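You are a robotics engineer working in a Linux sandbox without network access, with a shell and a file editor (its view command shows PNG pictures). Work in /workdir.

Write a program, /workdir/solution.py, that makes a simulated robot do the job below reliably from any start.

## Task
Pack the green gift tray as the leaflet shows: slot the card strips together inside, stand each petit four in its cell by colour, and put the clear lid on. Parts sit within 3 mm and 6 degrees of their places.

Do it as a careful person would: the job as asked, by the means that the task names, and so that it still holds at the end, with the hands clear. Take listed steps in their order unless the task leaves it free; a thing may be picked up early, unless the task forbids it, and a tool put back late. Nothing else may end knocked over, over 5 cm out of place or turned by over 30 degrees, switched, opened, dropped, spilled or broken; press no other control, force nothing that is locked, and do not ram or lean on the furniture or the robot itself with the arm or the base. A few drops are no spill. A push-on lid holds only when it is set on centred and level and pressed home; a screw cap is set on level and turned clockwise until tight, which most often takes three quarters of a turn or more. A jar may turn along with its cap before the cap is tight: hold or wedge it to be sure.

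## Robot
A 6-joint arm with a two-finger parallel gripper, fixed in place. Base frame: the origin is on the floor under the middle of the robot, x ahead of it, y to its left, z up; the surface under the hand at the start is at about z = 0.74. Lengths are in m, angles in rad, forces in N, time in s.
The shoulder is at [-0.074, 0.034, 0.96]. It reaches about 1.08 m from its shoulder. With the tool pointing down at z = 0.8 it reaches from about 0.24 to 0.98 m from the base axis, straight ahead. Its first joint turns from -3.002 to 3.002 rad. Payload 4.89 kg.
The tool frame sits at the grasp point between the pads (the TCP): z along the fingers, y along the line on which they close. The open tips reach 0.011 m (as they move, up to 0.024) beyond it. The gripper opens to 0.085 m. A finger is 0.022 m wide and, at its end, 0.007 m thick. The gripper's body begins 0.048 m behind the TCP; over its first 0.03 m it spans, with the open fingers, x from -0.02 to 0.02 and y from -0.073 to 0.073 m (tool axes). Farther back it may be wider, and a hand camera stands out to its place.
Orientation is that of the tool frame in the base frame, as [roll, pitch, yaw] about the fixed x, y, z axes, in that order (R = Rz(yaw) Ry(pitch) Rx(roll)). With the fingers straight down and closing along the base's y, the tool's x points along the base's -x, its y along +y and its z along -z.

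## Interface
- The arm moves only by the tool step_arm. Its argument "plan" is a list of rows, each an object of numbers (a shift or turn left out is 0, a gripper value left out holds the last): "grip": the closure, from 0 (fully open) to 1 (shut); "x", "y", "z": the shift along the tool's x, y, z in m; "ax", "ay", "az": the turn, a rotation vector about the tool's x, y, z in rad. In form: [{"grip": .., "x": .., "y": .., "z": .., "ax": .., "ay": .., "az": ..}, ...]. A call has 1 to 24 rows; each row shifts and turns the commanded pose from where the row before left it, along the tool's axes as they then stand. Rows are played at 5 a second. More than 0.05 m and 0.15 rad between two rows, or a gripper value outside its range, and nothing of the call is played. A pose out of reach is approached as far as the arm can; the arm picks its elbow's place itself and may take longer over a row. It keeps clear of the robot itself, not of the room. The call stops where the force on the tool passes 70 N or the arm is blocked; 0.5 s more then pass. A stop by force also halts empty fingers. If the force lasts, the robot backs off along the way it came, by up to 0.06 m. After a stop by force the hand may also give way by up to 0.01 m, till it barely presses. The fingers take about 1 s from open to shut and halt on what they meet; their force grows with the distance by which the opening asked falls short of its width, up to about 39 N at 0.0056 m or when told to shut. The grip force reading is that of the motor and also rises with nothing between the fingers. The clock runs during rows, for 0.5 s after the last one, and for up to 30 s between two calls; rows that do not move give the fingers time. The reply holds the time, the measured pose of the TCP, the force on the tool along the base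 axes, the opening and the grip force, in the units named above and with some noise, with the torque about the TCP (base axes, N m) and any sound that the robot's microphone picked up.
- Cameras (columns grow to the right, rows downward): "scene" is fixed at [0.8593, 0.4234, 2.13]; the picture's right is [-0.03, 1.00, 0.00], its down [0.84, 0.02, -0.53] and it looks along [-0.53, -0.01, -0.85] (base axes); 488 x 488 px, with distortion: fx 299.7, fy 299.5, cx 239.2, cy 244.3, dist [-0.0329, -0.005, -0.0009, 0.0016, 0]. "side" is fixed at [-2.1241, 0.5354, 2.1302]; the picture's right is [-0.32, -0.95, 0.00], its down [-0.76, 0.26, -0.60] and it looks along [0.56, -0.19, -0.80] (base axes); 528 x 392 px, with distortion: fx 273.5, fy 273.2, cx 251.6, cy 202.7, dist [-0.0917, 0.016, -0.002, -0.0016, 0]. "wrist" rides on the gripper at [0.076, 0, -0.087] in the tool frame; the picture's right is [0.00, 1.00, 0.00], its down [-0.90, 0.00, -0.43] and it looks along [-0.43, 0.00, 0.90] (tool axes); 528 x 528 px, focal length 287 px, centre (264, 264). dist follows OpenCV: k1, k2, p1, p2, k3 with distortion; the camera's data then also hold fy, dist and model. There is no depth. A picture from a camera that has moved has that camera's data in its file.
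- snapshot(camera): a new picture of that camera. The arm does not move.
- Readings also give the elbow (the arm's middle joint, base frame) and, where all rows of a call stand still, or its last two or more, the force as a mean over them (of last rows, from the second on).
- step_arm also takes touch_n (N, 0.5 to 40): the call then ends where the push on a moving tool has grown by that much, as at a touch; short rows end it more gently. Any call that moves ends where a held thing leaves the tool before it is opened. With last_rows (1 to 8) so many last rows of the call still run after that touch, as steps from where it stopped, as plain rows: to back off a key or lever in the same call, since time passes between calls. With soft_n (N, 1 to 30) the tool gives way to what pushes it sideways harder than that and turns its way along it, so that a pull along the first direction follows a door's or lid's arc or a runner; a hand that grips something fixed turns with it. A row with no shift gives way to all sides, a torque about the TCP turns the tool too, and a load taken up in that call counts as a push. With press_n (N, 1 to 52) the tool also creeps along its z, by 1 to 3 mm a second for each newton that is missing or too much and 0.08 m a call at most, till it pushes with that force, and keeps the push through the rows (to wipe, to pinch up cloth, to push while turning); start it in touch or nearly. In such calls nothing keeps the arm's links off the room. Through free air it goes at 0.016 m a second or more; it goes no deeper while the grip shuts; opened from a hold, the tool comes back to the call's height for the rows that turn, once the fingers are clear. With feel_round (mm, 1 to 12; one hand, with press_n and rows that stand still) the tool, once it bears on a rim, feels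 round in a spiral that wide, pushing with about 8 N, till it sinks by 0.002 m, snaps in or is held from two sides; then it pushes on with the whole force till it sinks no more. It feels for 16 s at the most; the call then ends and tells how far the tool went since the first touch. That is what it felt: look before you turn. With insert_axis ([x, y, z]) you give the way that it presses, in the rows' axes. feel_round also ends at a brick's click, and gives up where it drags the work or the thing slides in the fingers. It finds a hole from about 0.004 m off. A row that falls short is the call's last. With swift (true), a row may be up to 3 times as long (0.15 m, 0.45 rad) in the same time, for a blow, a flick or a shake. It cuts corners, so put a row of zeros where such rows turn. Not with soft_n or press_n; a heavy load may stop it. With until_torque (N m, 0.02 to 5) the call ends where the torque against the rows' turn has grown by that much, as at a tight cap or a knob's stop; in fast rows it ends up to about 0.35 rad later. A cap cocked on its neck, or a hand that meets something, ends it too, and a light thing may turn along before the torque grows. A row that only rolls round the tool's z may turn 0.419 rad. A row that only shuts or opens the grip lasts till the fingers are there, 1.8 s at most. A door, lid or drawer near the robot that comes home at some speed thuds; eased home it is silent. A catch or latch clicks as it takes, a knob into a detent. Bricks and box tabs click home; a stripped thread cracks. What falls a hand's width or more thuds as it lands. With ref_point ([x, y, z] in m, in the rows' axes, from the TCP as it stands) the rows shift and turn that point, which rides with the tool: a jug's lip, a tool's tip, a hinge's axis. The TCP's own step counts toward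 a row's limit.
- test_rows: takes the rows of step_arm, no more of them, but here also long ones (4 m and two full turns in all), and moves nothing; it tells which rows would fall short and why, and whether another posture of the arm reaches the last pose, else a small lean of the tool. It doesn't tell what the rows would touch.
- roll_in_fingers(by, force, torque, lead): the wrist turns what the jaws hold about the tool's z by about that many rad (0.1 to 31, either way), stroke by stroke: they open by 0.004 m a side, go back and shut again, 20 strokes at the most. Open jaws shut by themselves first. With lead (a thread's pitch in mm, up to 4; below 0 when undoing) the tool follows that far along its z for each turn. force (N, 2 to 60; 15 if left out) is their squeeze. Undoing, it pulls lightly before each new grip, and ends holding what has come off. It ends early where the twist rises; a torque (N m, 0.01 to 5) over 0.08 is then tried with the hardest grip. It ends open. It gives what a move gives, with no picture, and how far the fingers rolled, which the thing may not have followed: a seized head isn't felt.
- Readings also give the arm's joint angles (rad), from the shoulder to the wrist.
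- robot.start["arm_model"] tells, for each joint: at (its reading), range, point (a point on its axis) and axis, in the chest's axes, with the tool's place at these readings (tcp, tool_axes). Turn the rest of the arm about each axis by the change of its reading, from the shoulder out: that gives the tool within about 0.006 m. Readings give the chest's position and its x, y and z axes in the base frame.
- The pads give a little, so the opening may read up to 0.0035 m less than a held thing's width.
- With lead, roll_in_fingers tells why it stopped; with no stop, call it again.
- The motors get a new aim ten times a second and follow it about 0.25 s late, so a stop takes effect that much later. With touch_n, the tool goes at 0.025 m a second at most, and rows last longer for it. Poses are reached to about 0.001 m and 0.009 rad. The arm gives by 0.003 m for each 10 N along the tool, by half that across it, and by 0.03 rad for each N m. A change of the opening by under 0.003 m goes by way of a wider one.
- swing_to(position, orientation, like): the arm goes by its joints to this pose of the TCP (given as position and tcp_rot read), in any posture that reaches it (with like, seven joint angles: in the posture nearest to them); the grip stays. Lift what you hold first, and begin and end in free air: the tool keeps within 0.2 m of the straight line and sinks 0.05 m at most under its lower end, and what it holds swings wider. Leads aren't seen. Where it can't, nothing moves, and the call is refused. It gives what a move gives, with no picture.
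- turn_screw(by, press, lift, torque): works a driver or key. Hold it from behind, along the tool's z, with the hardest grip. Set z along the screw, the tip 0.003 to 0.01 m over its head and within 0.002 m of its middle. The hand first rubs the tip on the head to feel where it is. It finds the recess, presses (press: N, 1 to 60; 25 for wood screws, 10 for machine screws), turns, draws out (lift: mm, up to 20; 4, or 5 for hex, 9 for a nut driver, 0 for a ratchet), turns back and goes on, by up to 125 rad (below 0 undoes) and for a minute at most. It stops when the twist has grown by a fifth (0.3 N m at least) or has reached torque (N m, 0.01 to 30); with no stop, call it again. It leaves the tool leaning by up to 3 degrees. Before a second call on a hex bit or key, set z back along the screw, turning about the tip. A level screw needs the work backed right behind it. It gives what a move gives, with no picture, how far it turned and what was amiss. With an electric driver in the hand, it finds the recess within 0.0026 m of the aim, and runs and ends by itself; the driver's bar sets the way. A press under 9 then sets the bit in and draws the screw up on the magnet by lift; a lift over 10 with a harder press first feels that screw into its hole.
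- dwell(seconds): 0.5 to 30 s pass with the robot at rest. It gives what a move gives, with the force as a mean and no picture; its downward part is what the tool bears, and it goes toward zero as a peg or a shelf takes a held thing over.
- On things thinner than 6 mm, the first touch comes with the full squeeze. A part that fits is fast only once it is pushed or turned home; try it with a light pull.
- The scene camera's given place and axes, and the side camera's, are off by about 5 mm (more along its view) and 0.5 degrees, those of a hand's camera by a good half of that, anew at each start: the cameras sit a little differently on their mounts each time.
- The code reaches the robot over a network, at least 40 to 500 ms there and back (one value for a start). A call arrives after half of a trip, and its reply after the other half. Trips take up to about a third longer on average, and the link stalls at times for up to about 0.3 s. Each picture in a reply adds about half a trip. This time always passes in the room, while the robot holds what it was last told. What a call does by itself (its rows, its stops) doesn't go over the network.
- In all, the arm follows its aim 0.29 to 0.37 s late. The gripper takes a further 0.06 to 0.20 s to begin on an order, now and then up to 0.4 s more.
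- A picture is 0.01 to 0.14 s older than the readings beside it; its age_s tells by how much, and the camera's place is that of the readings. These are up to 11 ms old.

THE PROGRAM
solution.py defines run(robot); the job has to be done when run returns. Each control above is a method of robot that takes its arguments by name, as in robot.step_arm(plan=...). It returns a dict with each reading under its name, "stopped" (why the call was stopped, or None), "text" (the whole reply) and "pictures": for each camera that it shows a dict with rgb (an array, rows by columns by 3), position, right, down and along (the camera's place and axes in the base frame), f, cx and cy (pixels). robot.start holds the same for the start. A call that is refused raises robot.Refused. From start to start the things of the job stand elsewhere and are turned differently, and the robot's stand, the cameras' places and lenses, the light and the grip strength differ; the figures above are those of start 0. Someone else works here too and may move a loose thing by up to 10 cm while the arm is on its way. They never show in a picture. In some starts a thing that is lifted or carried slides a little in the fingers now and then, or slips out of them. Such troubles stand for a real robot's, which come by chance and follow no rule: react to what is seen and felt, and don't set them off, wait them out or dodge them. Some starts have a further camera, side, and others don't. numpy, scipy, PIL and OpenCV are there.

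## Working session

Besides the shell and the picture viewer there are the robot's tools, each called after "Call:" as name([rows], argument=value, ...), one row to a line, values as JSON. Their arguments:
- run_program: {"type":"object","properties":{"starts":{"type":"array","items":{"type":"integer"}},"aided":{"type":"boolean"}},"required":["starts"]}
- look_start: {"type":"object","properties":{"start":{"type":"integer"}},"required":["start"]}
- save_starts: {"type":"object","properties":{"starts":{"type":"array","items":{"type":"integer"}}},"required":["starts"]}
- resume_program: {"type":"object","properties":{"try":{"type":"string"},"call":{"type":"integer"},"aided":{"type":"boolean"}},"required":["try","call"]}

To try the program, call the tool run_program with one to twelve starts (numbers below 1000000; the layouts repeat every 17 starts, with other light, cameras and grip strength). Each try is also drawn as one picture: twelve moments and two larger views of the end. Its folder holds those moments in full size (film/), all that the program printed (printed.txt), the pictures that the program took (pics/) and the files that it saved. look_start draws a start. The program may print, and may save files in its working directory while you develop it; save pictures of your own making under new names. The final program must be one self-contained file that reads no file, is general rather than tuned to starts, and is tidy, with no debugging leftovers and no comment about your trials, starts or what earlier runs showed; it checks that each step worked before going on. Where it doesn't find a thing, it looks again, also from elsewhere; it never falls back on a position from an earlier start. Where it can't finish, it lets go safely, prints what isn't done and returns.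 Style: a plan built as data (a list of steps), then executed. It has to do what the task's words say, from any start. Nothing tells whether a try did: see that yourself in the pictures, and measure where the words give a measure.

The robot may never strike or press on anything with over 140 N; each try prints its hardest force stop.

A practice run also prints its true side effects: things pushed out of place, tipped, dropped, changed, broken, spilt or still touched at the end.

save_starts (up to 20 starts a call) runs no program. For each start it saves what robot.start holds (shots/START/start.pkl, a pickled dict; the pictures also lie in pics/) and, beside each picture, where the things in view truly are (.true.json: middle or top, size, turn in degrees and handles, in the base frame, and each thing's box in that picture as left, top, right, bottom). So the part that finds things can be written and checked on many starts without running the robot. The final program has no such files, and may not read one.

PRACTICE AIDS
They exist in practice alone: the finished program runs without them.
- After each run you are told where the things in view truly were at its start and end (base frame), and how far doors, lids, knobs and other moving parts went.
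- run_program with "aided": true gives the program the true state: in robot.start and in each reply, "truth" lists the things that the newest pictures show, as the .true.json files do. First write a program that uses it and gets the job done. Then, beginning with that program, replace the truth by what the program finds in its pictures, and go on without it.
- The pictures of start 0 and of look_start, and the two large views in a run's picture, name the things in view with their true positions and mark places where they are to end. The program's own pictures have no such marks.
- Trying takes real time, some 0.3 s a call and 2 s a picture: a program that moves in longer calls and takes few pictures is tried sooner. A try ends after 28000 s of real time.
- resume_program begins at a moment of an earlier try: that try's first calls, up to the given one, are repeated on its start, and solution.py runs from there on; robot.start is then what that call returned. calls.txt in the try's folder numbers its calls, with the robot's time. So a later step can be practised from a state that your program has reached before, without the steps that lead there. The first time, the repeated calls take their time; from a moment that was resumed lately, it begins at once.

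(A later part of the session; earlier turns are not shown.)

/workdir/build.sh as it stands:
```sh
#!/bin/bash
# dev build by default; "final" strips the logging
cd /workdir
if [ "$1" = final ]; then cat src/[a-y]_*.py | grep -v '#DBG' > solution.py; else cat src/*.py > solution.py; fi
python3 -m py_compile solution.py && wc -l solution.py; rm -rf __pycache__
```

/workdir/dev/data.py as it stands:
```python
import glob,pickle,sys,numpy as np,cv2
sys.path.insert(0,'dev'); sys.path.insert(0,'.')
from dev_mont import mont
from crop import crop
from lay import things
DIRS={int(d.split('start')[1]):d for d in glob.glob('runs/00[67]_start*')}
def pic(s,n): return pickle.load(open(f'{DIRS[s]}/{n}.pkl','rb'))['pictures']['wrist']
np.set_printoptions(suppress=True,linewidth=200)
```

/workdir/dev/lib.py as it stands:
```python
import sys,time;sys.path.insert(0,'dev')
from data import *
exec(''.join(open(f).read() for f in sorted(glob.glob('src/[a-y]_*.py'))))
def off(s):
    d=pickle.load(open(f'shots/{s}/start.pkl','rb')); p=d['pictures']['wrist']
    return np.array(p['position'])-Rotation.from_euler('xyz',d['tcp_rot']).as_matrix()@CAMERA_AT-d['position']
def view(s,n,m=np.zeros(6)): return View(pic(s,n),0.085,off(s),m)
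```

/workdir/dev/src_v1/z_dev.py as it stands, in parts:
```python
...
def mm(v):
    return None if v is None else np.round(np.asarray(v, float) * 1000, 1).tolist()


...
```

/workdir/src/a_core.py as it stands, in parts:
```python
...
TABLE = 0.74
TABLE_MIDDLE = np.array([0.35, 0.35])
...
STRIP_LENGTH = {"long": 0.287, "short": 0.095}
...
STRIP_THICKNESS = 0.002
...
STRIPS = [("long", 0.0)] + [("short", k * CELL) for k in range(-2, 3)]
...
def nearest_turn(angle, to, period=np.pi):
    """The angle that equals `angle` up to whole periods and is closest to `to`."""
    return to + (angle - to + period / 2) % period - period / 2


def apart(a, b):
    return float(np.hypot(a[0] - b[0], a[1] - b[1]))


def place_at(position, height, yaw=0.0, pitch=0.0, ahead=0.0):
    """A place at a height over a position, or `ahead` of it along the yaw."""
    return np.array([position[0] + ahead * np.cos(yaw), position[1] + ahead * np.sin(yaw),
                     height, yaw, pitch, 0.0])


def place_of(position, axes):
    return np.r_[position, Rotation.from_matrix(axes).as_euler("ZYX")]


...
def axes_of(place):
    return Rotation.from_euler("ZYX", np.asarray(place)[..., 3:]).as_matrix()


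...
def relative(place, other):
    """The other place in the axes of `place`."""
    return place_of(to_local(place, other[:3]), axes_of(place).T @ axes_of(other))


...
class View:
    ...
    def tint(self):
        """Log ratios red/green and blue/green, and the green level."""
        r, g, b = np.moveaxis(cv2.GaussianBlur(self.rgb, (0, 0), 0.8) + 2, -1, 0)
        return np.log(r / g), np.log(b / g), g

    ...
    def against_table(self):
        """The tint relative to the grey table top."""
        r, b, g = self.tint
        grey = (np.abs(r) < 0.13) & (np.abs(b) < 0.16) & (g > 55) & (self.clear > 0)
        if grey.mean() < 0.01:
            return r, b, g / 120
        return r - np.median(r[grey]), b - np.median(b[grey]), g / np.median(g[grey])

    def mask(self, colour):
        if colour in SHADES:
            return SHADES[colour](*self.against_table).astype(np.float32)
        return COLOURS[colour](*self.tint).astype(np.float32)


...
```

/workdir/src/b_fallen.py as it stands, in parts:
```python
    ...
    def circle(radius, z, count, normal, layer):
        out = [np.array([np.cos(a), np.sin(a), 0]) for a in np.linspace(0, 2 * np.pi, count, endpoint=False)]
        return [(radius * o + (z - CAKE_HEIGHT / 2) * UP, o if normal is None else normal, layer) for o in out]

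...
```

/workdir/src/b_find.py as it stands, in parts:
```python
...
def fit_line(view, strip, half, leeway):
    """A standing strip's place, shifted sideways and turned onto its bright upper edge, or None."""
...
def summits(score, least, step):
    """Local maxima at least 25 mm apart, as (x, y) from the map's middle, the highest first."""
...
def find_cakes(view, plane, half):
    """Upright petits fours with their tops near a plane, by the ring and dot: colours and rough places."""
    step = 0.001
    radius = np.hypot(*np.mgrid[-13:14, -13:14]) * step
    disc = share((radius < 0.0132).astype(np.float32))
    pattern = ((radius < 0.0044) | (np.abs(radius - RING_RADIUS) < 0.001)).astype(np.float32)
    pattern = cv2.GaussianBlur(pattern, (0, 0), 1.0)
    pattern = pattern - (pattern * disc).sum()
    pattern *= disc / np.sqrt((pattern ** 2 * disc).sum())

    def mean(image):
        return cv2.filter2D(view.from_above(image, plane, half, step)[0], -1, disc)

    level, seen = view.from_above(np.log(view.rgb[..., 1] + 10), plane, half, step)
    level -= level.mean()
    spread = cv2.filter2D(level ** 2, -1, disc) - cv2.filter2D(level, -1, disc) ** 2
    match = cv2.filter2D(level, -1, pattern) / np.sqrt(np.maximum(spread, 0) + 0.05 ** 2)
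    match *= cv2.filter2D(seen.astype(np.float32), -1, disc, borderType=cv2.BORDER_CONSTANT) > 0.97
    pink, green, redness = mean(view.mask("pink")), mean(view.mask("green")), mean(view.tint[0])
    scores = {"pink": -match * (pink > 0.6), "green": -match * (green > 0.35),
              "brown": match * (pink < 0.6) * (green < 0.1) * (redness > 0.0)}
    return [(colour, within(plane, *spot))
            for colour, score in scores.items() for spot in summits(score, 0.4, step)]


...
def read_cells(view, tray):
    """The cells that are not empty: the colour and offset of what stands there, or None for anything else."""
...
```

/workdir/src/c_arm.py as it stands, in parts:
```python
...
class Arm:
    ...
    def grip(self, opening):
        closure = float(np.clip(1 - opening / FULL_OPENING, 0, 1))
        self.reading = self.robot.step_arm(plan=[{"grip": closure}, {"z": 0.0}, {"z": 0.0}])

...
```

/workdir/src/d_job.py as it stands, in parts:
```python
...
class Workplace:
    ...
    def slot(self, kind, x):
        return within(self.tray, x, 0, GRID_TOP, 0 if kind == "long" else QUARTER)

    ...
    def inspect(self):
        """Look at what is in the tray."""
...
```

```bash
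        """Like move, but up first, then across above everything on the table, then down."""
        goal = self.in_range(goal)
        far = apart(self.aim, goal) > 0.01 or np.abs(self.aim - goal)[3:].max() > 0.1
        corners = [raised(pose, max(height - pose[2], 0)) for pose in (self.aim, goal)]
        self.move(goal, stride, exact, corners if far else ())

    def rise(self, height, stride=0.02):
        if self.aim[2] < height:
            self.move(raised(self.aim, height - self.aim[2]), stride)

    def feel(self, shift, force, stride=0.003):
        """Go along a straight shift till the push grows by `force`; tells how much of it is left."""
        start, length = self.aim, np.linalg.norm(shift)
        way = np.r_[shift / length, 0, 0, 0]
        if not self.follow(self.way(start, start + way * length, stride), touch_n=force):
            return 0.0
        gone = (self.pose - start) @ way
        self.aim = start + way * gone
        return max(length - gone, 0.0001)

    def grip(self, opening):
        closure = float(np.clip(1 - opening / FULL_OPENING, 0, 1))
        self.reading = self.robot.step_arm(plan=[{"grip": closure}, {"z": 0.0}, {"z": 0.0}])

    def look(self):
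        picture = self.robot.snapshot(camera="wrist")["pictures"]["wrist"]
        return View(picture, self.opening, self.offset, self.mount)


# ---------------------------------------------------------------- choosing a grip

# A grip that "lands" goes on till the fingertips touch what the thing lies on.
Grip = namedtuple("Grip", "pose opening width merit lands", defaults=(0.0, False))


def grip_at(tips, left, up, opening, width, merit=0.0, lands=False):
    """The grip with the fingertips' middle at a point, closing along `left`, the wrist toward `up`."""
    up = up - left * (up @ left)
    up = up / np.linalg.norm(up)
    pose = place_of(tips + up * tip_reach(width), np.stack([np.cross(left, up), left, up], 1))
    return Grip(pose, opening, width, merit, lands)


@lru_cache(maxsize=None)
def hand_points(opening):
    """Points on the fingers, the gripper's body and the camera, in a pose's axes."""
    tip, half = -tip_reach(0), opening / 2
    levels = [(tip + z, 0.011, half, half + thick) for z, thick in
              ((0, 0.0075), (0.005, 0.008), (0.01, 0.009), (0.015, 0.012), (0.02, 0.016), (0.03, 0.022))]
    levels += [(0.015, 0.021, half, half + 0.03), (0.048, 0.021, 0, 0.073), (0.08, 0.045, 0, 0.073)]
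    points = [(x, side * y, z) for z, wide, inner, outer in levels for side in (-1, 1)
              for x in np.linspace(-wide, wide, 7) for y in np.linspace(inner, outer, 3)]
    return np.array(points + [(x, y, 0.075) for x in (-0.1, -0.06) for y in (-0.025, 0.025)])


def room(grip, blocks):
    """The least distance between the open hand at a grip and the blocks."""
    points = to_base(grip.pose, hand_points(grip.opening) + (0.003 * grip.lands + tip_reach(0) - tip_reach(grip.width)) * UP)
    least = np.inf
    for block in blocks:
        local = to_local(block.place, points)
        out = np.abs(local[:, :2]) - block.half
        aside = np.hypot(*np.maximum(out, 0).T) + np.minimum(out.max(1), 0) - block.radius
        least = min(least, np.maximum(aside, local[:, 2]).min())
    return least


def best_grip(grips, blocks):
    """The grip with the most merit and room, or None where the hand fits nowhere."""
    rated = [(room(grip, blocks), grip) for grip in grips if axes_of(grip.pose)[2, 2] > 0.55]
    rated = [(4 * min(space, 0.003) + grip.merit, grip) for space, grip in rated if space > 0.0004]
    return max(rated, key=lambda pair: pair[0], default=(0, None))[1]


def along_strip(kind):
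    last = STRIP_LENGTH[kind] / 2 - 0.0115
    return np.linspace(-last, last, 5 if kind == "short" else 17)


def face_grips(kind, strip, edge, bearing):
    """Pinches of a fallen strip's faces from its upper (1) or lower (-1) edge."""
    along, _, up = (axes_of(strip) * edge).T
    for way in (along, -along):
        frame = place_of(np.zeros(3), np.stack([way, np.cross(up, way), up], 1))
        frame[5] -= np.clip(frame[5], -0.2, 0.2)
        for x in along_strip(kind):
            for depth in (0.006, 0.009, 0.013):
                tips = strip[:3] + x * along + (STRIP_HEIGHT / 2 - depth) * up
                merit = depth - 0.02 * abs(x) + 0.001 * np.cos(frame[3] - bearing)
                yield grip_at(tips, *axes_of(frame).T[1:], 0.014, STRIP_THICKNESS, merit)


def edge_grips(kind, strip):
    """Grips across a lying strip's height, with its upper edge to the hand's left."""
    along, normal, left = axes_of(strip).T
    up = normal * np.sign(normal[2])
    return [grip_at(strip[:3] + x * along - 0.001 * up, left, up, STRIP_HEIGHT + 2 * gap, STRIP_HEIGHT,
                    2 * gap - 0.03 * abs(x), lands=True) for x in along_strip(kind) for gap in (0.002, 0.0035, 0.005)]


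def cake_grips(middle, axis, bearing):
    """Grips from above on a petit four whose axis has any direction."""
    steep, ahead = abs(axis[2]), heading(axis)
    across = [(bearing + turn, -0.002 * abs(turn)) for turn in np.radians(np.arange(-90, 91, 10))]
    high = middle + np.sign(axis[2]) * axis * CAKE_HEIGHT / 2
    top = np.r_[middle[:2] + (high - middle)[:2] * steep, high[2]]
    sides = [(top, np.array([-np.sin(yaw), np.cos(yaw), 0]), merit)
             for yaw, merit in (across if steep > 0.95 else [(ahead, 0.0)])]
    if steep < 0.5:
        sides.append((middle + UP * CAKE_WIDTH / 2, axis, -0.008))
    return [grip_at(point - depth * UP, left, UP, CAKE_WIDTH + 2 * gap, CAKE_WIDTH, merit + depth + gap)
            for point, left, merit in sides for depth in (0.0035, 0.006, 0.01, 0.014) for gap in (0.003, 0.006)
            if point[2] - depth > TABLE + 0.0115]
E
cat > src/d_job.py <<'E'


# ---------------------------------------------------------------- the job

# Views of the tray for checking the camera: (ahead of its middle, height, quarter turns, pitch).
CALIBRATION_VIEWS = [(0.09, 0.82, -1, 0), (0, 0.91, -1, 0), (0, 1.05, 0, 0), (-0.1, 0.87, 0, -0.35),
                     (0.02, 0.88, 0, 0.35), (0, 0.91, 1, 0), (0.09, 0.82, 1, 0)]
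STRIP_GRIP = {"long": (-0.045, 0, 0.0085), "short": (0.027, 0, 0.0085)}     # the TCP from a strip's place
SPARE_SPOT = (-0.0, -0.15)            # bare table beside the rack, in the rack's axes
BENCH_SPOTS = [(-0.05, -0.01), (0.03, -0.01), (0.11, -0.01)]                # on the empty rack


def strip_block(kind, strip):
    return Block(strip, (STRIP_LENGTH[kind] / 2, 0), STRIP_THICKNESS / 2)


def cake_block(cake):
    return Block(raised(cake, 0.002), (0, 0), CAKE_WIDTH / 2 + 0.0005)


class Workplace:
    """What is known of the table, how to look at it, and how to take hold of things."""

    def __init__(self, robot):
        self.arm = Arm(robot)
        self.tray = self.rack = self.lid = None
        self.racked = []              # (kind, place) of the strips that stand in the rack
        self.slotted = {}             # (kind, x) of the strips in the tray: how far each is twisted
        self.loose = []               # (colour, place) of the upright petits fours outside the tray
        self.cells = {}               # as read_cells gives them
        self.held = None              # the kind of thing in the hand, and the pose in that thing's axes
        self.lost = None              # the kind of thing that went astray, and about where

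    # ------------------------------------------------------------ what stands where

    def slot(self, kind, x):
        return within(self.tray, x, 0, GRID_TOP, 0 if kind == "long" else QUARTER)

    def standing_strips(self):
        slotted = [(kind, within(self.slot(kind, x), 0, 0, 0, twist)) for (kind, x), twist in self.slotted.items()]
        return [strip_block(*strip) for strip in self.racked + slotted]

    def standing_cakes(self):
        packed = [(found[0], within(self.tray, *cell + found[1], FLOOR + CAKE_HEIGHT))
                  for cell, found in self.cells.items() if found]
        return self.loose + packed

    def blocks(self, but=None):
        """Everything that the hand must keep clear of, but a petit four at a given place."""
        walls = [Block(within(self.tray, *side * way * (TRAY_HALF + 0.0015), WALL[:, 1].max()), TRAY_HALF * way[::-1], 0.0015)
                 for way in np.eye(2) for side in (-1, 1)]
        cakes = [cake_block(cake) for _, cake in self.standing_cakes() if but is None or apart(cake, but) > 0.015]
        return walls + cakes + self.standing_strips() + [
            Block(place_at(TABLE_MIDDLE, TABLE), (2, 2), 0), Block(raised(self.tray, FLOOR), TRAY_HALF + 0.009, 0),
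            Block(raised(self.rack, RACK_HEIGHT), RACK_HALF, 0), Block(self.lid, LID_HALF, 0),
            Block(raised(self.lid, KNOT_HEIGHT), BOW_HALF, 0)]

    def on_rack(self, place):
        return box(*to_local(self.rack, place[:3])[:2], *RACK_HALF)

    def cell_of(self, place):
        x, y, _ = to_local(self.tray, place[:3])
        return next((cell for cell in CELLS if box(x - cell[0], y - cell[1], CELL / 2 + 0.001, CELL / 2 + 0.001)), None)

    # ------------------------------------------------------------ looking

    def look_from(self, pose, stride=0.04):
        self.arm.travel(self.arm.leaning_out(pose), stride)
        return self.arm.look()

    def look_down(self, position, height):
        return self.look_from(place_at(position, height, self.arm.polar(position)[1]))

    def survey(self, lean=-0.1):
        """Look over the table from high up, for the rough places of everything."""
        arm, views = self.arm, []
        arm.rise(1.0, 0.04)
        if not self.held:
            arm.grip(FULL_OPENING)
        for bearing in np.radians([85, 47, 12]):
            arm.travel(place_at(arm.pivot, 1.18, bearing, lean, ahead=0.5))
            views.append(arm.look())
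        for name, find in (("tray", find_tray), ("rack", find_rack), ("lid", find_lid)):
            place, before = find(views, TABLE_MIDDLE, 0.7), getattr(self, name)
            if place is None:
                if lean < -0.2:
                    raise Trouble(f"the {name} is nowhere to be seen")
                return self.survey(lean - 0.12)
            if name == "tray" and before is not None:
                place[3] = nearest_turn(place[3], before[3])
            setattr(self, name, place)
        self.loose = []
        for view in views:
            self.note_cakes(view, TABLE_MIDDLE, 0.7, forget=0)
        log('survey', mm(self.tray), mm(self.rack), mm(self.lid), [(c, mm(p[:2])) for c, p in self.loose])  #DBG
        return views

    def note_cakes(self, view, centre, half, forget=0.03):
        """Take note of the upright petits fours round a position, and forget any that are gone from it."""
        self.loose = [(colour, cake) for colour, cake in self.loose if apart(cake, centre) > forget]
        found = find_cakes(view, place_at(centre, TABLE + 0.002 + CAKE_HEIGHT), (half, half))
        found = [cake for cake in found if not self.on_rack(cake[1]) and self.cell_of(cake[1]) is None]
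        if not self.racked and apart(centre, self.rack) < half + 0.15:
            found += find_cakes(view, raised(self.rack, RACK_HEIGHT + CAKE_HEIGHT), RACK_HALF)
        for colour, cake in found:
            self.loose = [other for other in self.loose if apart(other[1], cake) > 0.028] + [(colour, cake)]

    def look_at_tray(self, pose_for, stride=0.04):
        """A view from the pose that pose_for() gives for the tray's place, once that place is confirmed."""
        for attempt in range(4):
            view = self.look_from(pose_for(), stride)
            tray = fit_tray(view, self.tray)
            log('tray', None if tray is None else mm((tray - self.tray)[[0, 1, 3]]))  #DBG
            if tray is not None and apart(tray, self.tray) < 0.006 and abs(tray[3] - self.tray[3]) < 0.05:
                self.tray = tray
                return view
            if tray is None:
                view = self.look_from(place_at(self.tray, 1.0 + 0.03 * attempt, self.tray[3] + QUARTER), stride)
                rough = find_tray([view], self.tray, 0.35)
                if rough is None:
                    self.survey()
                    continue
                rough[3] = nearest_turn(rough[3], self.tray[3])
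                tray = fit_tray(view, rough)
                tray = rough if tray is None else tray
            self.tray = tray
        raise Trouble("the tray is not clearly seen")

    def inspect(self):
        """Look at what is in the tray."""
        view = self.look_at_tray(lambda: place_at(self.tray, 0.93, self.tray[3] + QUARTER))
        for kind, x in self.slotted:
            seen = fit_line(view, self.slot(kind, x), STRIP_LENGTH[kind] / 2, 0.014)
            if seen is not None:
                self.slotted[kind, x] = relative(self.slot(kind, x), seen)[3]
        if len(self.slotted) == len(STRIPS):
            self.cells = read_cells(view, self.tray)
        log('inspect', mm(list(self.slotted.values())), {(round(c[0] / CELL + 2.5), int(c[1] > 0)): f and (f[0][0], mm(f[1])) for c, f in self.cells.items()})  #DBG
        return view

    def look_at_rack(self):
        for _ in range(2):
            view = self.look_from(place_at(self.rack, 1.05, self.rack[3], ahead=0.02))
            rough = find_rack([view], self.rack, 0.35)
            rack = None if rough is None else fit_rack(view, rough)
            if rack is not None:
                self.rack, self.racked = rack, find_strips(view, rack)
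                log('rack', mm(rack[[0, 1, 3]]), ''.join(k[0] for k, _ in self.racked))  #DBG
                return
            self.survey()
        raise Trouble("the rack is not clearly seen")

    def known_things(self, kind):
        return self.standing_strips() if kind in STRIP_LENGTH else [cake_block(c) for _, c in self.standing_cakes()]

    def search(self, kinds, near):
        """The kind and rough place of a fallen thing: round a position first, then anywhere; or None."""
        self.arm.grip(FULL_OPENING)
        for look, centre, reach in ((lambda: [self.look_down(near, 1.0)], near, 0.25), (self.survey, TABLE_MIDDLE, 0.65)):
            fits = [(kind, *fit_fallen([view], kind, self.known_things(kind), centre, reach))
                    for view in look() for kind in kinds]
            kind, place, score = max(fits, key=lambda fit: fit[2])
            log('search', kind, mm(place), score)  #DBG
            if score > 0.06:
                return kind, place
        return None

    def locate(self, kinds, near):
        """The kind and exact place of a fallen thing, from three sides."""
        self.arm.grip(FULL_OPENING)
        bearing, height = self.arm.polar(near)[1], 0.93 if "long" in kinds else 0.85
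        views = [self.look_from(place_at(near, height, bearing + turn, ahead=-0.02)) for turn in (2.1, 0, -2.1)]
        reach = 0.12 if "long" in kinds else 0.04
        fits = [(kind, *fit_fallen(views, kind, self.known_things(kind), near, reach)) for kind in kinds]
        kind, place, score = max(fits, key=lambda fit: fit[2])
        log('locate', kind, mm(place[:3]), np.degrees(place[3:]).round().tolist(), 'up', axes_of(place)[:, 2].round(2).tolist(), score)  #DBG
        if score < 0.05:
            raise Trouble("what has fallen is not clearly seen")
        return kind, place

    # ------------------------------------------------------------ taking and letting go

    def take(self, kind, thing, grip, lift=0.02):
        """Come down along the fingers onto a thing, grip it, check the grip and lift."""
        arm, up = self.arm, axes_of(grip.pose)[:, 2]
        beyond = 0.003 * grip.lands
        arm.grip(grip.opening)
        arm.travel(within(grip.pose, 0, 0, 0.028), exact=True)
        left = arm.feel(-up * (0.028 + beyond), 2.5, 0.002 if grip.lands else 0.005)
        log('take', kind, mm(grip.pose), grip.opening, 'left', mm(left))  #DBG
        if left > 0.002 + 2 * beyond:
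            raise Trouble("the fingers met something on the way down")
        self.shut(kind, thing, grip)
        arm.move(raised(arm.aim, lift), 0.005)

    def shut(self, kind, thing, grip):
        arm = self.arm
        arm.grip(0)
        if not max(grip.width - 0.004, 0.001) < arm.opening < grip.width + 0.003:
            arm.grip(grip.opening)
            raise Trouble(f"the fingers did not get the {kind} one")
        inside = relative(arm.pose, thing)
        inside[1] = 0
        if grip.width == STRIP_THICKNESS:
            inside[3], inside[5] = (nearest_turn(0, inside[k]) for k in (3, 5))
        self.held = kind, relative(inside, np.zeros(6))

    def holding_at(self, place):
        """The pose that brings the held thing to a place."""
        return within(place, *self.held[1])

    def held_place(self, pose):
        return within(pose, *relative(self.held[1], np.zeros(6)))

    def check_hold(self):
        if self.arm.opening < 0.001:
            raise Trouble("the held thing has slipped out")

    def set_down(self, pose, leeway=0.008):
        """Carry the held thing to a pose and lower it till it stands."""
        self.arm.travel(raised(pose, 0.02), 0.03, exact=True)
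        left = self.arm.feel(-UP * (0.02 + leeway), 2, 0.002)
        log('set_down', mm(left - leeway))  #DBG
        self.check_hold()

    def let_go(self, margin=0.01):
        self.check_hold()
        self.arm.grip(self.arm.opening + margin)
        self.held = None
        self.arm.move(raised(self.arm.aim, 0.04), 0.01)


class Job(Workplace):
    """The steps that pack the tray, each with its test, and the ways to put right what went wrong."""

    calibrated = closed = False
    lid_home = None

    # ------------------------------------------------------------ getting ready

    def is_calibrated(self):
        return self.calibrated

    def calibrate(self):
        """Find everything, then how the camera sits on its mount from views all round the tray."""
        self.survey()
        self.look_at_tray(lambda: place_at(self.tray, 1.05, self.tray[3] + QUARTER))
        views = [self.look_from(place_at(self.tray, height, self.tray[3] + QUARTER * (1 + turn), pitch, ahead))
                 for ahead, height, turn, pitch in CALIBRATION_VIEWS]
        mount, tray, worst = fit_mount(views, self.tray)
        log('mount', mm(mount), mm(tray), worst)  #DBG
        if worst > 0.8:
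            raise Trouble("the views of the tray do not agree")
        self.arm.mount, self.tray, self.calibrated = mount, tray, True

    def tidy(self):
        """After a trouble: free the hand, and see to whatever has gone astray."""
        arm = self.arm
        if self.held and arm.opening < 0.001:
            self.lost, self.held = (self.held[0], self.held_place(arm.aim)), None
        arm.rise(TRAVEL_HEIGHT)
        if self.held:
            kind = self.held[0]
            (self.put_lid_back if kind == "lid" else self.lay_strip_aside if kind in STRIP_LENGTH else self.bench_cake)()
        if self.lost and self.lost[0] not in STRIP_LENGTH:
            (kind, near), self.lost = self.lost, None
            self.retrieve_lid(near) if kind == "lid" else self.retrieve_cake(kind, near)

    # ------------------------------------------------------------ the strips

    def is_slotted(self, kind, x):
        return abs(self.slotted.get((kind, x), np.inf)) < 0.06

    def slot_strip(self, kind, x):
        if (kind, x) in self.slotted:
            return self.straighten(kind, x)
        self.take_strip(kind)
        short_of = self.lower_strip(kind, x)
        for _ in range(2):
            if short_of > 0.008:
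                self.regrip_strip()
                short_of = self.lower_strip(kind, x)
        if short_of > 0.008:
            raise Trouble("the strip does not go in")
        self.let_go()
        self.lost = kind, self.slot(kind, x)
        if abs(short_of) > 0.002:
            self.press_home(kind, x)
        self.slotted[kind, x] = np.inf
        self.inspect()
        if self.slotted[kind, x] == np.inf:
            del self.slotted[kind, x]
            raise Trouble("the strip is not seen in its place")
        self.lost = None

    def strip_grip(self, kind, strip):
        return Grip(within(strip, *STRIP_GRIP[kind]), 0.014, STRIP_THICKNESS)

    def take_strip(self, kind):
        """Take a strip that has gone astray, else the nearest one in the rack."""
        self.look_at_rack()
        strips = [place for other, place in self.racked if other == kind]
        wanted = sum(other == kind and (other, x) not in self.slotted for other, x in STRIPS)
        if len(strips) < wanted:
            found = self.search([kind], self.lost[1] if self.lost else (self.rack + self.tray) / 2)
            if found:
                return self.pick_up_strip(*found)
        if not strips:
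            raise Trouble(f"no {kind} strip is to be seen")
        strip = min(strips, key=lambda place: self.arm.polar(place)[0])
        view = self.look_from(raised(self.strip_grip(kind, strip).pose, 0.08))
        piece = STRIP_GRIP[kind][0] - STRIP_GRIP["short"][0]
        seen = fit_line(view, within(strip, piece), STRIP_LENGTH["short"] / 2, 0.01)
        seen = None if seen is None else fit_end(view, within(seen, -piece), kind)
        if seen is None:
            raise Trouble("the strip is not where it was")
        self.take(kind, seen, self.strip_grip(kind, seen))
        self.racked = [other for other in self.racked if other[1] is not strip]

    def lower_strip(self, kind, x):
        """Lower the held strip into its place; tells how far short of the floor it stopped."""
        arm = self.arm
        view = self.look_at_tray(lambda: raised(self.holding_at(self.slot(kind, x)), 0.075), 0.03)
        self.check_hold()
        seen = fit_end(view, self.held_place(view.pose), kind)
        if seen is None:
            return np.inf
        self.held = kind, relative(seen, view.pose)
        arm.move(raised(self.holding_at(self.slot(kind, x)), 0.032), 0.02, exact=True)
        short_of = arm.feel(-UP * 0.035, 5, 0.002) - 0.003
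        log('short_of', mm(short_of))  #DBG
        return short_of

    def press_home(self, kind, x):
        """Push a strip down with the shut fingers, and feel that it is down."""
        self.arm.grip(0)
        self.arm.move(raised(self.slot(kind, x), tip_reach(0) + 0.016), 0.01, exact=True)
        high = self.arm.feel(-UP * 0.02, 5, 0.002) - 0.004
        log('press_home', mm(high))  #DBG
        if abs(high) > 0.0025:
            raise Trouble("the strip does not go home")

    def straighten(self, kind, x):
        """Turn a twisted strip square by shutting the fingers on its end, just over the wall."""
        end = STRIP_LENGTH[kind] / 2
        opening = 2 * abs(self.slotted[kind, x]) * end + 0.01
        pose = within(self.slot(kind, x), -end - 0.004, 0, tip_reach(0) - 0.004)
        self.arm.grip(opening)
        self.arm.travel(raised(pose, 0.02), exact=True)
        if not self.arm.feel(-UP * 0.02, 2):
            self.arm.grip(0)
            self.arm.grip(0.008)
        self.inspect()

    def regrip_strip(self):
        """Stand the held strip on the table, loosen the fingers, and grip it anew in the usual way."""
        arm, kind = self.arm, self.held[0]
        self.set_down(self.holding_at(within(self.rack, *SPARE_SPOT, STRIP_HEIGHT)), 0.012)
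        strip = self.held_place(arm.aim)
        strip = place_at(strip, TABLE + STRIP_HEIGHT, strip[3])
        arm.grip(0.007)
        self.held, self.lost = None, (kind, strip)
        grip = self.strip_grip(kind, strip)
        arm.move(grip.pose, 0.006)
        self.shut(kind, strip, grip)

    def lay_strip_aside(self):
        """Lay the held strip flat on the table beside the rack."""
        kind, spot = self.held[0], within(self.rack, *SPARE_SPOT)
        pose = self.held[1]
        self.set_down(within(spot, pose[0], 0, tip_reach(0) + 0.012, 0, 0, -0.3), 0.012)
        self.let_go(0.04)
        self.lost = kind, spot

    def pick_up_strip(self, kind, strip):
        """Get a fallen strip into the hand by its upper edge, standing it up against the rack if need be."""
        for _ in range(6):
            self.lost = kind, strip
            _, strip = self.locate([kind], strip)
            blocks, bearing, upright = self.blocks(), self.arm.polar(strip)[1], axes_of(strip)[2, 2] > 0
            pinch = best_grip(face_grips(kind, strip, 1 if upright else -1, bearing), blocks)
            across = best_grip(edge_grips(kind, strip), blocks)
            if pinch and (upright or not across):
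                turn = nearest_turn(0, relative(strip, pinch.pose)[3])
                self.take(kind, within(strip, 0, 0, STRIP_HEIGHT / 2, turn), pinch)
                if upright:
                    return self.regrip_strip()
                self.lay_strip_aside()
                strip = self.lost[1]
            elif across:
                self.take(kind, strip, across)
                strip = self.tip_strip_up()
            else:
                raise Trouble("there is no room to grip the fallen strip")
        raise Trouble("the fallen strip does not stand up")

    def tip_strip_up(self):
        """Let the strip, held flat, tip over the rack's side so that it leans there with one end free."""
        kind, pose = self.held
        along = STRIP_LENGTH[kind] / 2 - RACK_HALF[0] - (0.033 if kind == "short" else 0.045)
        strip = within(self.rack, along, -RACK_HALF[1] - 0.0035, RACK_HEIGHT + STRIP_THICKNESS / 2)
        ahead = -to_local(pose, np.zeros(3))[0]
        self.set_down(within(strip, ahead, 0, tip_reach(STRIP_HEIGHT) - 0.001))
        self.let_go(0.012)
        return strip

    # ------------------------------------------------------------ the petits fours

    def is_filled(self, cell):
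        found = self.cells.get(cell)
        return bool(found) and found[0] == CELLS[cell] and np.hypot(*found[1]) < 0.002

    def fill_cell(self, cell):
        colour, middle = CELLS[cell], within(self.tray, *cell, FLOOR + CAKE_HEIGHT)
        if cell not in self.cells:
            self.take_cake(colour, self.choose_cake(colour))
            self.lower_cake(cell)
        elif self.cells[cell] and self.cells[cell][0] == colour:
            self.take_cake(colour, within(middle, *self.cells[cell][1]), lift=0.0015)
            self.arm.move(raised(self.holding_at(place_at(middle, middle[2], self.held_place(self.arm.aim)[3])), 0.0008), 0.002, exact=True)
            self.let_go(0.008)
        else:
            del self.cells[cell]
            self.right_cake(CAKE_COLOURS, middle)
        self.inspect()

    def spare_cakes(self, colour):
        """The upright petits fours of a colour that are not in a cell of that colour, those in the tray first."""
        cakes = [cake for other, cake in self.standing_cakes() if other == colour != CELLS.get(self.cell_of(cake))]
        return sorted(cakes, key=lambda cake: (self.cell_of(cake) is None, self.arm.polar(cake)[0]))

    def choose_cake(self, colour):
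        if not self.spare_cakes(colour):
            self.survey()
        if not self.spare_cakes(colour):
            found = self.search([colour], self.tray)
            if found:
                self.right_cake([colour], found[1])
        if not self.spare_cakes(colour):
            raise Trouble(f"no {colour} petit four is to be seen")
        return self.spare_cakes(colour)[0]

    def take_cake(self, colour, cake, lift=0.02):
        arm, cell = self.arm, self.cell_of(cake)
        arm.grip(0.046)
        bearing = arm.polar(cake)[1]
        views = [self.look_from(place_at(cake, 0.9, bearing, ahead=0.02))]
        if cell is None:
            self.note_cakes(views[0], cake, 0.16)
            cake = min((c for other, c in self.loose if other == colour), key=lambda c: apart(c, cake), default=None)
            if cake is None or apart(cake, views[0].pose) > 0.12:
                raise Trouble("the petit four is not where it was")
        views.append(self.look_from(place_at(cake, 0.83, bearing, ahead=-0.01)))
        seen = fit_ring(views, colour, place_at(cake, cake[2]), 0.005)
        log('ring', colour, None if seen is None else mm(seen[:3]), fit_ring.last)  #DBG
        if seen is None:
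            self.loose = [other for other in self.loose if other[1] is not cake]
            self.lost = colour, cake
            raise Trouble("the petit four is not clearly seen")
        if cell is not None:
            seen[2] = TABLE + FLOOR + CAKE_HEIGHT
        grip = self.cake_grip(raised(seen, -CAKE_HEIGHT / 2))
        self.take(colour, place_at(seen, seen[2], grip.pose[3]), grip, lift)
        self.loose = [other for other in self.loose if apart(other[1], seen) > 0.02]
        self.cells.pop(cell, None)

    def cake_grip(self, middle):
        arm = self.arm
        grips = [grip._replace(pose=arm.leaning_out(grip.pose, tip_reach(grip.width)))
                 for grip in cake_grips(middle[:3], axes_of(middle)[:, 2], arm.polar(middle)[1])]
        grip = best_grip(grips, self.blocks(but=middle))
        if grip is None:
            raise Trouble("there is no room to grip the petit four")
        return grip

    def lower_cake(self, cell):
        """Bring the held petit four down into a cell as far as the fingers can go, and let it go."""
        arm, colour = self.arm, self.held[0]

        def goal():
            return self.holding_at(within(self.tray, *cell, FLOOR + CAKE_HEIGHT, QUARTER))

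        view = self.look_at_tray(lambda: raised(goal(), 0.075), 0.03)
        self.check_hold()
        expected = self.held_place(view.pose)
        found = [cake for other, cake in find_cakes(view, expected, (0.028, 0.028)) if other == colour]
        seen = fit_ring([view], colour, found[0] if found else expected, 0.003, 0.15)
        log('in hand', len(found), None if seen is None else mm(relative(expected, seen)), fit_ring.last)  #DBG
        if seen is not None:
            if abs(relative(expected, seen)[4]) < 0.1:
                seen = fit_ring([view], colour, within(expected, *to_local(expected, seen[:3])), 0.002)
            log('  level', None if seen is None else mm(relative(expected, seen)), fit_ring.last)  #DBG
            if seen is not None:
                self.held = colour, relative(seen, view.pose)
        pose = goal()
        tips = to_base(pose, hand_points(CAKE_WIDTH))[:, 2].min()
        pose = raised(pose, max(TABLE + GRID_TOP + 0.001 - tips, 0))
        above = goal()[2] + STRIP_HEIGHT + 0.005 - pose[2]
        arm.move(raised(pose, above), 0.02, exact=True)
        left = arm.feel(-UP * above, 2, 0.003)
        log('lower', mm(left), 'drop', mm(pose[2] - goal()[2]))  #DBG
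        if left > 0.005:
            raise Trouble("the petit four met something on the way down")
        self.let_go(0.008)

    def retrieve_cake(self, colour, near):
        """Find a petit four that has gone astray, and have it stand upright."""
        self.inspect()
        self.note_cakes(self.look_down(near, 0.98), near, 0.25, forget=0.1)
        if sum(other == colour for other, _ in self.standing_cakes()) < list(CELLS.values()).count(colour):
            found = self.search([colour], near)
            if found:
                self.right_cake([colour], found[1])
                self.inspect()

    def right_cake(self, colours, near):
        """Take a fallen petit four to the empty rack and turn it there till it stands upright."""
        self.look_at_rack()
        for _ in range(6):
            colour, middle = self.locate(colours, near)
            axis, colours = axes_of(middle)[:, 2], [colour]
            ahead = self.rack[3] + QUARTER
            on_bench = self.on_rack(middle) and abs(to_local(self.rack, middle[:3])[1]) < 0.05
            if on_bench and axis[2] > 0.9:
                self.loose.append((colour, place_at(middle, TABLE + RACK_HEIGHT + CAKE_HEIGHT)))
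                return
            if on_bench and (axis[2] < -0.9 or np.cos(heading(axis) - ahead) > 0.8):
                near = self.turn_cake(colour, middle, ahead if axis[2] < -0.9 else heading(axis))
            else:
                self.take(colour, within(middle, 0, 0, CAKE_HEIGHT / 2), self.cake_grip(middle))
                near = self.bench_cake()
        raise Trouble("the petit four does not stand up")

    def bench_cake(self):
        """Put the held petit four on the empty rack, its top toward the tray's side if it lies."""
        arm, colour = self.arm, self.held[0]
        spots = [within(self.rack, *spot, RACK_HEIGHT + CAKE_HEIGHT / 2) for spot in BENCH_SPOTS]
        spot = max(spots, key=lambda s: min([0.06] + [apart(s, cake) for _, cake in self.loose]))
        axis = axes_of(self.held_place(arm.aim))[:, 2]
        yaw = self.rack[3] + (0 if abs(axis[2]) > 0.95 else nearest_turn(QUARTER + arm.aim[3] - heading(axis), 0, 2 * np.pi))
        pose = place_at((0, 0), 0, yaw, arm.aim[4])
        pose[:3] = spot[:3] - within(self.held_place(pose), 0, 0, -CAKE_HEIGHT / 2)[:3]
        self.set_down(pose)
        self.let_go()
        if axis[2] > 0.95:
            self.loose.append((colour, raised(spot, CAKE_HEIGHT / 2)))
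        return spot

    def turn_cake(self, colour, middle, yaw):
        """Grip a petit four with the hand leaning one way and set it down leaning the other."""
        middle = place_at(middle, TABLE + RACK_HEIGHT + CAKE_WIDTH / 2)
        start, end = (within(place_at(middle, middle[2], yaw, pitch), 0, 0, tip_reach(CAKE_WIDTH) - 0.005)
                      for pitch in (0.96, -0.44))
        self.take(colour, within(start, 0, 0, -0.004), Grip(start, 0.046, CAKE_WIDTH))
        self.arm.move(raised(end, 0.02), 0.01)
        self.set_down(end)
        self.let_go()
        return middle

    # ------------------------------------------------------------ the lid

    def is_closed(self):
        return self.closed

    def take_lid(self, near, tilt_spread=FIXED):
        arm = self.arm
        arm.grip(0.04)
        rough = find_lid([self.look_down(near, 1.0)], near, 0.3)
        if rough is None:
            self.survey()
            rough = self.lid
        views = [self.look_from(place_at(rough, height, rough[3], ahead=ahead)) for height, ahead in ((0.96, 0.06), (0.88, -0.01))]
        askew = tilt_spread > FIXED
        lid = fit_lid(views, rough, 0.02 if askew else FIXED, tilt_spread)
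        log('lid', mm(rough), mm(lid))  #DBG
        if lid is None:
            raise Trouble("the lid is not clearly seen")
        if not askew:
            self.lid = lid
        self.take("lid", lid, Grip(within(lid, 0, 0, tip_reach(KNOT_WIDTH) + 0.0026), 0.038, KNOT_WIDTH))
        arm.rise(0.88)

    def close_lid(self):
        arm = self.arm
        self.take_lid(self.lid)

        def seat():
            return place_at(self.tray, TABLE + FLOOR + LID_HEIGHT, self.tray[3])

        for _ in range(3):
            view = self.look_at_tray(lambda: within(self.holding_at(seat()), -0.03, 0, 0.075), 0.03)
            self.check_hold()
            expected = self.held_place(view.pose)
            seen = fit_lid([view], expected, 0.002)
            log('lid in hand', None if seen is None else mm(relative(expected, seen)))  #DBG
            if seen is not None:
                self.held = "lid", relative(seen, view.pose)
            arm.move(raised(self.holding_at(seat()), 0.04), 0.02, exact=True)
            short_of = arm.feel(-UP * 0.046, 6, 0.002) - 0.006
            log('lid short_of', mm(short_of))  #DBG
            if short_of < 0.005:
                break
            arm.rise(0.88, 0.01)
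        else:
            raise Trouble("the lid does not go on")
        arm.feel(-UP * 0.008, 18, 0.001)
        self.let_go(0.016)
        self.lost = "lid", seat()
        views = [self.look_from(place_at(self.tray, height, self.tray[3], ahead=ahead)) for height, ahead in ((0.88, -0.02), (0.96, 0.06))]
        lid, tray = fit_lid(views, seat(), 0.005, 0.05), fit_tray(views[0], self.tray)
        self.tray = self.tray if tray is None else tray
        log('lid end', None if lid is None else mm(relative(seat(), lid)))  #DBG
        if lid is None or (np.abs(relative(seat(), lid)) > [0.003, 0.003, 0.002, 0.03, 1, 0.04]).any():
            raise Trouble("the lid does not sit right")
        self.lost, self.closed = None, True

    def put_lid_back(self):
        self.arm.rise(0.88)
        self.arm.travel(raised(self.holding_at(self.lid), 0.075), 0.03)
        self.set_down(self.holding_at(self.lid))
        self.let_go(0.016)
        self.inspect()

    def retrieve_lid(self, near):
        self.lost = "lid", near
        self.take_lid(near, tilt_spread=0.2)
        self.lost = None
        self.put_lid_back()


# ---------------------------------------------------------------- the plan

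Step = namedtuple("Step", "what is_done do arguments")
MOST_TRIES = 8


def make_plan():
    """The steps in the leaflet's order."""
    plan = [Step("find the parts and check the camera", Job.is_calibrated, Job.calibrate, ())]
    plan += [Step(f"slot in the {kind} strip at {1000 * x:.0f} mm", Job.is_slotted, Job.slot_strip, (kind, x))
             for kind, x in STRIPS]
    plan += [Step(f"stand a {colour} petit four at ({1000 * cell[0]:.0f}, {1000 * cell[1]:.0f}) mm",
                  Job.is_filled, Job.fill_cell, (cell,))
             for colour in CAKE_COLOURS for cell in CELLS if CELLS[cell] == colour]
    return plan + [Step("put the lid on", Job.is_closed, Job.close_lid, ())]


def run(robot):
    """Keep doing the plan's first open step, tidying up after any trouble, till none is open."""
    robot = Recorder(robot)  #DBG
    job, plan = Job(robot), make_plan()
    tries = dict.fromkeys(plan, 0)
    troubled = False
    while True:
        open_steps = [step for step in plan if not step.is_done(job, *step.arguments)]
        if not open_steps or tries[open_steps[0]] >= MOST_TRIES:
            break
        step = open_steps[0]
        try:
            if troubled:
                log('==== tidy')  #DBG
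                job.tidy()
                troubled = False
            else:
                log('====', step.what)  #DBG
                tries[step] += 1
                step.do(job, *step.arguments)
        except (Trouble, robot.Refused) as trouble:
            log('TROUBLE', trouble)  #DBG
            tries[step] += troubled
            troubled = True
    if open_steps:
        job.arm.grip(job.arm.opening + 0.01)
        print("Not done:", "; ".join(step.what for step in open_steps))
    job.arm.rise(1.0, 0.04)
    print('tries', {s.what[:40]: n for s, n in tries.items() if n > 1})  #DBG
E
./build.sh && python3 dev/t_p1.py
```

```text
1588 solution.py
009_start4 [(30, [556.2, 336.4, 872.9], 'lssss'), (68, [556.5, 336.1, 872.4], 'sssss'), (103, [556.2, 336.2, 872.1], 'sss'), (141, [556.4, 336.2, 872.1], 'sss'), (178, [556.0, 336.3, 872.1], 's'), (199, [556.3, 336.3, 872.1], 's'), (238, [556.9, 335.7, 869.7], 's')]
009_start9 [(30, [601.4, 184.4, 665.6], 'lsssss'), (52, [601.2, 184.7, 666.3], 'ssssss'), (63, [601.4, 184.7, 665.8], 'lsssss'), (102, [601.4, 184.6, 665.7], 'lssss'), (180, [601.8, 184.3, 667.7], 'lss'), (217, [601.9, 184.3, 667.9], 'ls')]
010_start0 [(29, [517.7, 307.0, 632.5], 'lsssss')]
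010_start1 [(33, [660.1, 344.7, 784.4], 'lsssss')]
010_start2 [(29, [700.5, 332.1, 929.1], 'lsssss')]
010_start3 [(29, [621.2, 200.5, 991.2], 'lsssss')]
010_start4 [(29, [556.3, 336.0, 872.9], 'lsssss')]
010_start9 [(29, [601.4, 184.4, 664.8], 'lsssss')]
```

```bash
cd /workdir && python3 - <<'E'
f=open('src/d_job.py').read()
def rep(a,b):
    global f
    assert f.count(a)==1,(a,f.count(a)); f=f.replace(a,b)
rep('''        inside = relative(arm.pose, thing)
        inside[1] = 0
        if grip.width == STRIP_THICKNESS:
            inside[3], inside[5] = (nearest_turn(0, inside[k]) for k in (3, 5))
        self.held = kind, relative(inside, np.zeros(6))
''','''        self.held = kind, relative(squared(relative(arm.pose, thing)), np.zeros(6))
''')
rep('SPARE_SPOT = (-0.0, -0.15) ','SPARE_SPOT = (0.0, -0.135) ')
rep('''            seen = fit_line(view, self.slot(kind, x), STRIP_LENGTH[kind] / 2, 0.014)
            if seen is not None:
                self.slotted[kind, x] = relative(self.slot(kind, x), seen)[3]
        if len(self.slotted) == len(STRIPS):
            self.cells = read_cells(view, self.tray)
''','''            self.note_strip(view, kind, x)
        self.cells = read_cells(view, self.tray)
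''')
rep('''    def look_at_rack(self):''','''    def note_strip(self, view, kind, x):
        seen = fit_line(view, self.slot(kind, x), STRIP_LENGTH[kind] / 2, 0.014)
        log('  line', kind, None if seen is None else mm(relative(self.slot(kind, x), seen)[[1, 3]])) if (kind, x) not in self.slotted else 0  #DBG
        if seen is not None and apart(seen, self.slot(kind, x)) < 0.003:
            self.slotted[kind, x] = relative(self.slot(kind, x), seen)[3]

    def look_at_rack(self):''')
rep('''        self.slotted[kind, x] = np.inf
        self.inspect()
        if self.slotted[kind, x] == np.inf:
            del self.slotted[kind, x]
''','''        self.note_strip(self.inspect(), kind, x)
        if (kind, x) not in self.slotted:
''')
rep('''            place, before = find(views, TABLE_MIDDLE, 0.7), getattr(self, name)
''','''            before = getattr(self, name)
            place = before if self.held and self.held[0] == name else find(views, TABLE_MIDDLE, 0.7)
''')
rep('''        except (Trouble, robot.Refused) as trouble:
''','''        except ZeroDivisionError: pass  #DBG
        except (Trouble, robot.Refused) as trouble:
''')
rep('''            tries[step] += troubled
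            troubled = True
''','''            tries[step] += troubled
            troubled = True
        except Exception:  #DBG
            import traceback; log('CRASH', traceback.format_exc()); print(traceback.format_exc()); break  #DBG
''')
f=f.replace("        except ZeroDivisionError: pass  #DBG\n","")
open('src/d_job.py','w').write(f)
f=open('src/c_arm.py').read()
rep('''def along_strip(kind):''','''def squared(inside):
    """A thing's place in a pose's axes, once the shutting fingers have centred it and turned it square."""
    axes = axes_of(inside)
    side = axes[:, np.argmax(np.abs(axes[1]))]
    turn = Rotation.from_rotvec(np.cross(side * np.sign(side[1]), [0, 1, 0]))
    return place_of(inside[:3] * [1, abs(inside[1]) > 0.011, 1], turn.as_matrix() @ axes)


def along_strip(kind):''')
open('src/c_arm.py','w').write(f)
E
./build.sh; cat > dev/t_p3.py <<'E'
exec(open('dev/lib.py').read())
import json
def log(*a): pass
for s in sorted(DIRS):
    V=[view(s,f'survey_{k}') for k in range(3)]
    T={}
    for f in glob.glob(f'shots/{s}/pics/*.true.json'):
        for t in json.load(open(f))['things']:
            if 'petit' in t['name']: T[tuple(t['centre'])]=t['name'].split()[0]
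    t0=time.time(); F=[]
    for k,v in enumerate(V):
        for c,p in find_cakes(v,place_at(TABLE_MIDDLE,TABLE+0.033),(0.7,0.7)): F.append((k,c,p))
    miss=[(c,p[:2]) for p,c in T.items() if not any(c==c2 and apart(p,q)<0.015 for k,c2,q in F)]
    false=[(k,c2,q[:2].round(2).tolist()) for k,c2,q in F if not any(c==c2 and apart(p,q)<0.015 for p,c in T.items())]
    print(s,len(T),'miss',miss,'false',false,round(time.time()-t0,1))
E
python3 dev/t_p3.py
```

```text
1596 solution.py
0 11 miss [] false [(0, 'brown', [0.13, 0.86]), (1, 'brown', [0.12, 0.86])] 4.7
1 9 miss [] false [(0, 'green', [0.37, 0.76]), (0, 'brown', [0.28, 0.84]), (1, 'pink', [0.32, 0.8]), (1, 'green', [0.37, 0.75]), (1, 'green', [0.2, 0.54]), (1, 'brown', [0.28, 0.84]), (1, 'brown', [0.83, 0.74]), (1, 'brown', [0.59, 0.33])] 4.7
2 9 miss [] false [(0, 'green', [0.35, 0.77]), (0, 'brown', [0.26, 0.85]), (1, 'pink', [0.32, 0.8]), (1, 'green', [0.35, 0.77]), (1, 'brown', [0.26, 0.85]), (1, 'brown', [0.8, 0.6]), (2, 'brown', [0.83, 0.57])] 3.9
3 9 miss [] false [(0, 'pink', [0.28, 0.66]), (0, 'green', [0.32, 0.62]), (0, 'brown', [0.12, 0.83]), (1, 'pink', [0.27, 0.66]), (1, 'green', [0.32, 0.62]), (1, 'brown', [0.12, 0.83]), (1, 'brown', [0.93, 0.28])] 5.2
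4 9 miss [] false [(0, 'pink', [0.18, 0.81]), (0, 'green', [0.22, 0.76]), (0, 'brown', [0.04, 0.87]), (1, 'pink', [0.18, 0.81]), (1, 'green', [0.22, 0.76])] 5.0
5 9 miss [] false [(0, 'pink', [0.18, 0.8]), (0, 'green', [0.22, 0.76]), (0, 'brown', [0.19, 0.93]), (1, 'pink', [0.18, 0.8]), (1, 'green', [0.22, 0.76]), (1, 'brown', [0.19, 0.93]), (1, 'brown', [0.44, 0.28])] 4.9
6 9 miss [] false [(0, 'pink', [0.33, 0.73]), (0, 'green', [0.38, 0.7]), (0, 'brown', [0.26, 0.88]), (1, 'pink', [0.32, 0.74]), (1, 'green', [0.38, 0.7]), (1, 'brown', [0.26, 0.89]), (2, 'brown', [0.7, 0.3]), (2, 'brown', [0.62, 0.25])] 5.0
7 9 miss [] false [(0, 'pink', [0.28, 0.62]), (0, 'green', [0.34, 0.57]), (0, 'brown', [0.24, 0.67]), (1, 'pink', [0.28, 0.63]), (1, 'green', [0.34, 0.58]), (1, 'brown', [0.24, 0.67]), (2, 'brown', [0.58, 0.14]), (2, 'brown', [0.61, 0.11])] 5.1
8 9 miss [] false [(0, 'pink', [0.29, 0.7]), (0, 'green', [0.31, 0.65]), (0, 'brown', [0.18, 0.84]), (1, 'pink', [0.29, 0.7]), (1, 'green', [0.31, 0.65]), (1, 'brown', [0.18, 0.84])] 4.7
9 9 miss [] false [(0, 'pink', [0.25, 0.66]), (0, 'green', [0.29, 0.62]), (0, 'brown', [0.09, 0.72]), (0, 'brown', [0.32, 0.61]), (1, 'pink', [0.25, 0.66]), (1, 'green', [0.29, 0.62]), (1, 'brown', [0.1, 0.72]), (1, 'brown', [0.67, 0.27])] 4.3
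10 9 miss [] false [(0, 'pink', [0.15, 0.77]), (0, 'green', [0.19, 0.73]), (0, 'brown', [0.14, 0.92]), (1, 'pink', [0.15, 0.77]), (1, 'green', [0.19, 0.73]), (1, 'brown', [0.14, 0.92]), (1, 'brown', [0.8, 0.37]), (1, 'brown', [0.99, 0.8])] 4.6
11 9 miss [] false [(0, 'pink', [0.2, 0.81]), (0, 'green', [0.22, 0.76]), (0, 'brown', [0.14, 0.87]), (1, 'pink', [0.2, 0.81]), (1, 'green', [0.22, 0.76]), (1, 'brown', [0.14, 0.87])] 4.7
12 10 miss [('brown', (0.089, 0.876))] false [(0, 'pink', [0.18, 0.74]), (1, 'pink', [0.18, 0.74]), (1, 'brown', [0.14, 0.78]), (1, 'brown', [0.45, 0.25])] 4.7
13 9 miss [] false [(0, 'pink', [0.32, 0.73]), (0, 'green', [0.38, 0.7]), (0, 'brown', [0.23, 0.88]), (1, 'pink', [0.33, 0.73]), (1, 'green', [0.38, 0.7]), (1, 'brown', [0.24, 0.87])] 5.2
14 9 miss [('pink', (0.237, 0.718)), ('green', (0.322, 0.718)), ('pink', (0.279, 0.76))] false [] 5.0
16 9 miss [] false [(0, 'pink', [0.31, 0.68]), (0, 'green', [0.35, 0.64]), (0, 'brown', [0.28, 0.74]), (1, 'pink', [0.3, 0.68]), (1, 'green', [0.35, 0.64]), (1, 'brown', [0.27, 0.74]), (2, 'brown', [0.32, 0.31])] 5.2
```

```bash
cd /workdir && python3 - <<'E'
f=open('src/b_find.py').read()
a='''    pink, green, redness = mean(view.mask("pink")), mean(view.mask("green")), mean(view.tint[0])
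    scores = {"pink": -match * (pink > 0.6), "green": -match * (green > 0.35),
              "brown": match * (pink < 0.6) * (green < 0.1) * (redness > 0.0)}
'''
b='''    pink, green, brown = (mean(view.mask(colour)) for colour in ("pink", "green", "brown"))
    find_cakes.maps = match, pink, green, brown, mean(view.against_table[2]), mean(view.against_table[0]), mean(view.against_table[1])  #DBG
    scores = {"pink": -match * (pink > 0.6), "green": -match * (green > 0.35),
              "brown": match * (green < 0.1) * (mean(view.tint[0]) > 0.0)}
'''
assert a in f; open('src/b_find.py','w').write(f.replace(a,b))
E
cat > dev/t_p4.py <<'E'
exec(open('dev/lib.py').read())
def log(*a): pass
rows=[]
for s in sorted(DIRS):
    if s==14: continue
    for nm in ['survey_0','survey_1','survey_2','pf_0','pf_1','pf_2','pf_3']:
        try: v=view(s,nm)
        except Exception: continue
        pl=place_at(TABLE_MIDDLE,TABLE+0.033); find_cakes(v,pl,(0.7,0.7)); M=find_cakes.maps
        sc=M[0]*(M[2]<0.1)*(M[5]>0.03)
        for sp in summits(sc,0.3,0.001):
            i,j=int(round(sp[1]*1000))+700,int(round(sp[0]*1000))+700; p=pl[:2]+sp
            rows.append([s,nm[0]=='s',*p,v.at[2]]+[m[i,j] for m in M])
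pickle.dump(np.array(rows),open('dev/brown.pkl','wb'))
E
python3 dev/t_p4.py; python3 - <<'E'
import pickle,numpy as np,cv2
R=pickle.load(open('/workdir/dev/brown.pkl','rb'))
true=np.zeros(len(R),bool)
for i,r in enumerate(R):
    near=(R[:,0]==r[0])&(np.hypot(R[:,2]-r[2],R[:,3]-r[3])<0.015)
    true[i]=(R[near,5]>0.55).any() and r[3]>0.45 and r[2]<0.5
print(true.sum(),(~true).sum())
im=np.full((400,1200,3),255,np.uint8)
for r,t in zip(R,true):
    c=((0,140,0) if r[1] else (255,0,0)) if t else (0,0,255)
    for k,(x,y) in enumerate(((r[5],r[8]),(r[9]/1.5,r[10]*1.5),(r[10]*1.5,0.6+r[11]*1.5))): cv2.circle(im,(int(k*400+np.clip(x,0,.99)*400),int(399-np.clip(y,0,.99)*400)),2,c,-1)
for k in range(3):
    for g in range(11): cv2.line(im,(k*400+g*40,390),(k*400+g*40,399),0); cv2.line(im,(k*400,g*40),(k*400+8,g*40),0)
cv2.imwrite('/workdir/v/a.png',im)
E
```

```text
230 804
```

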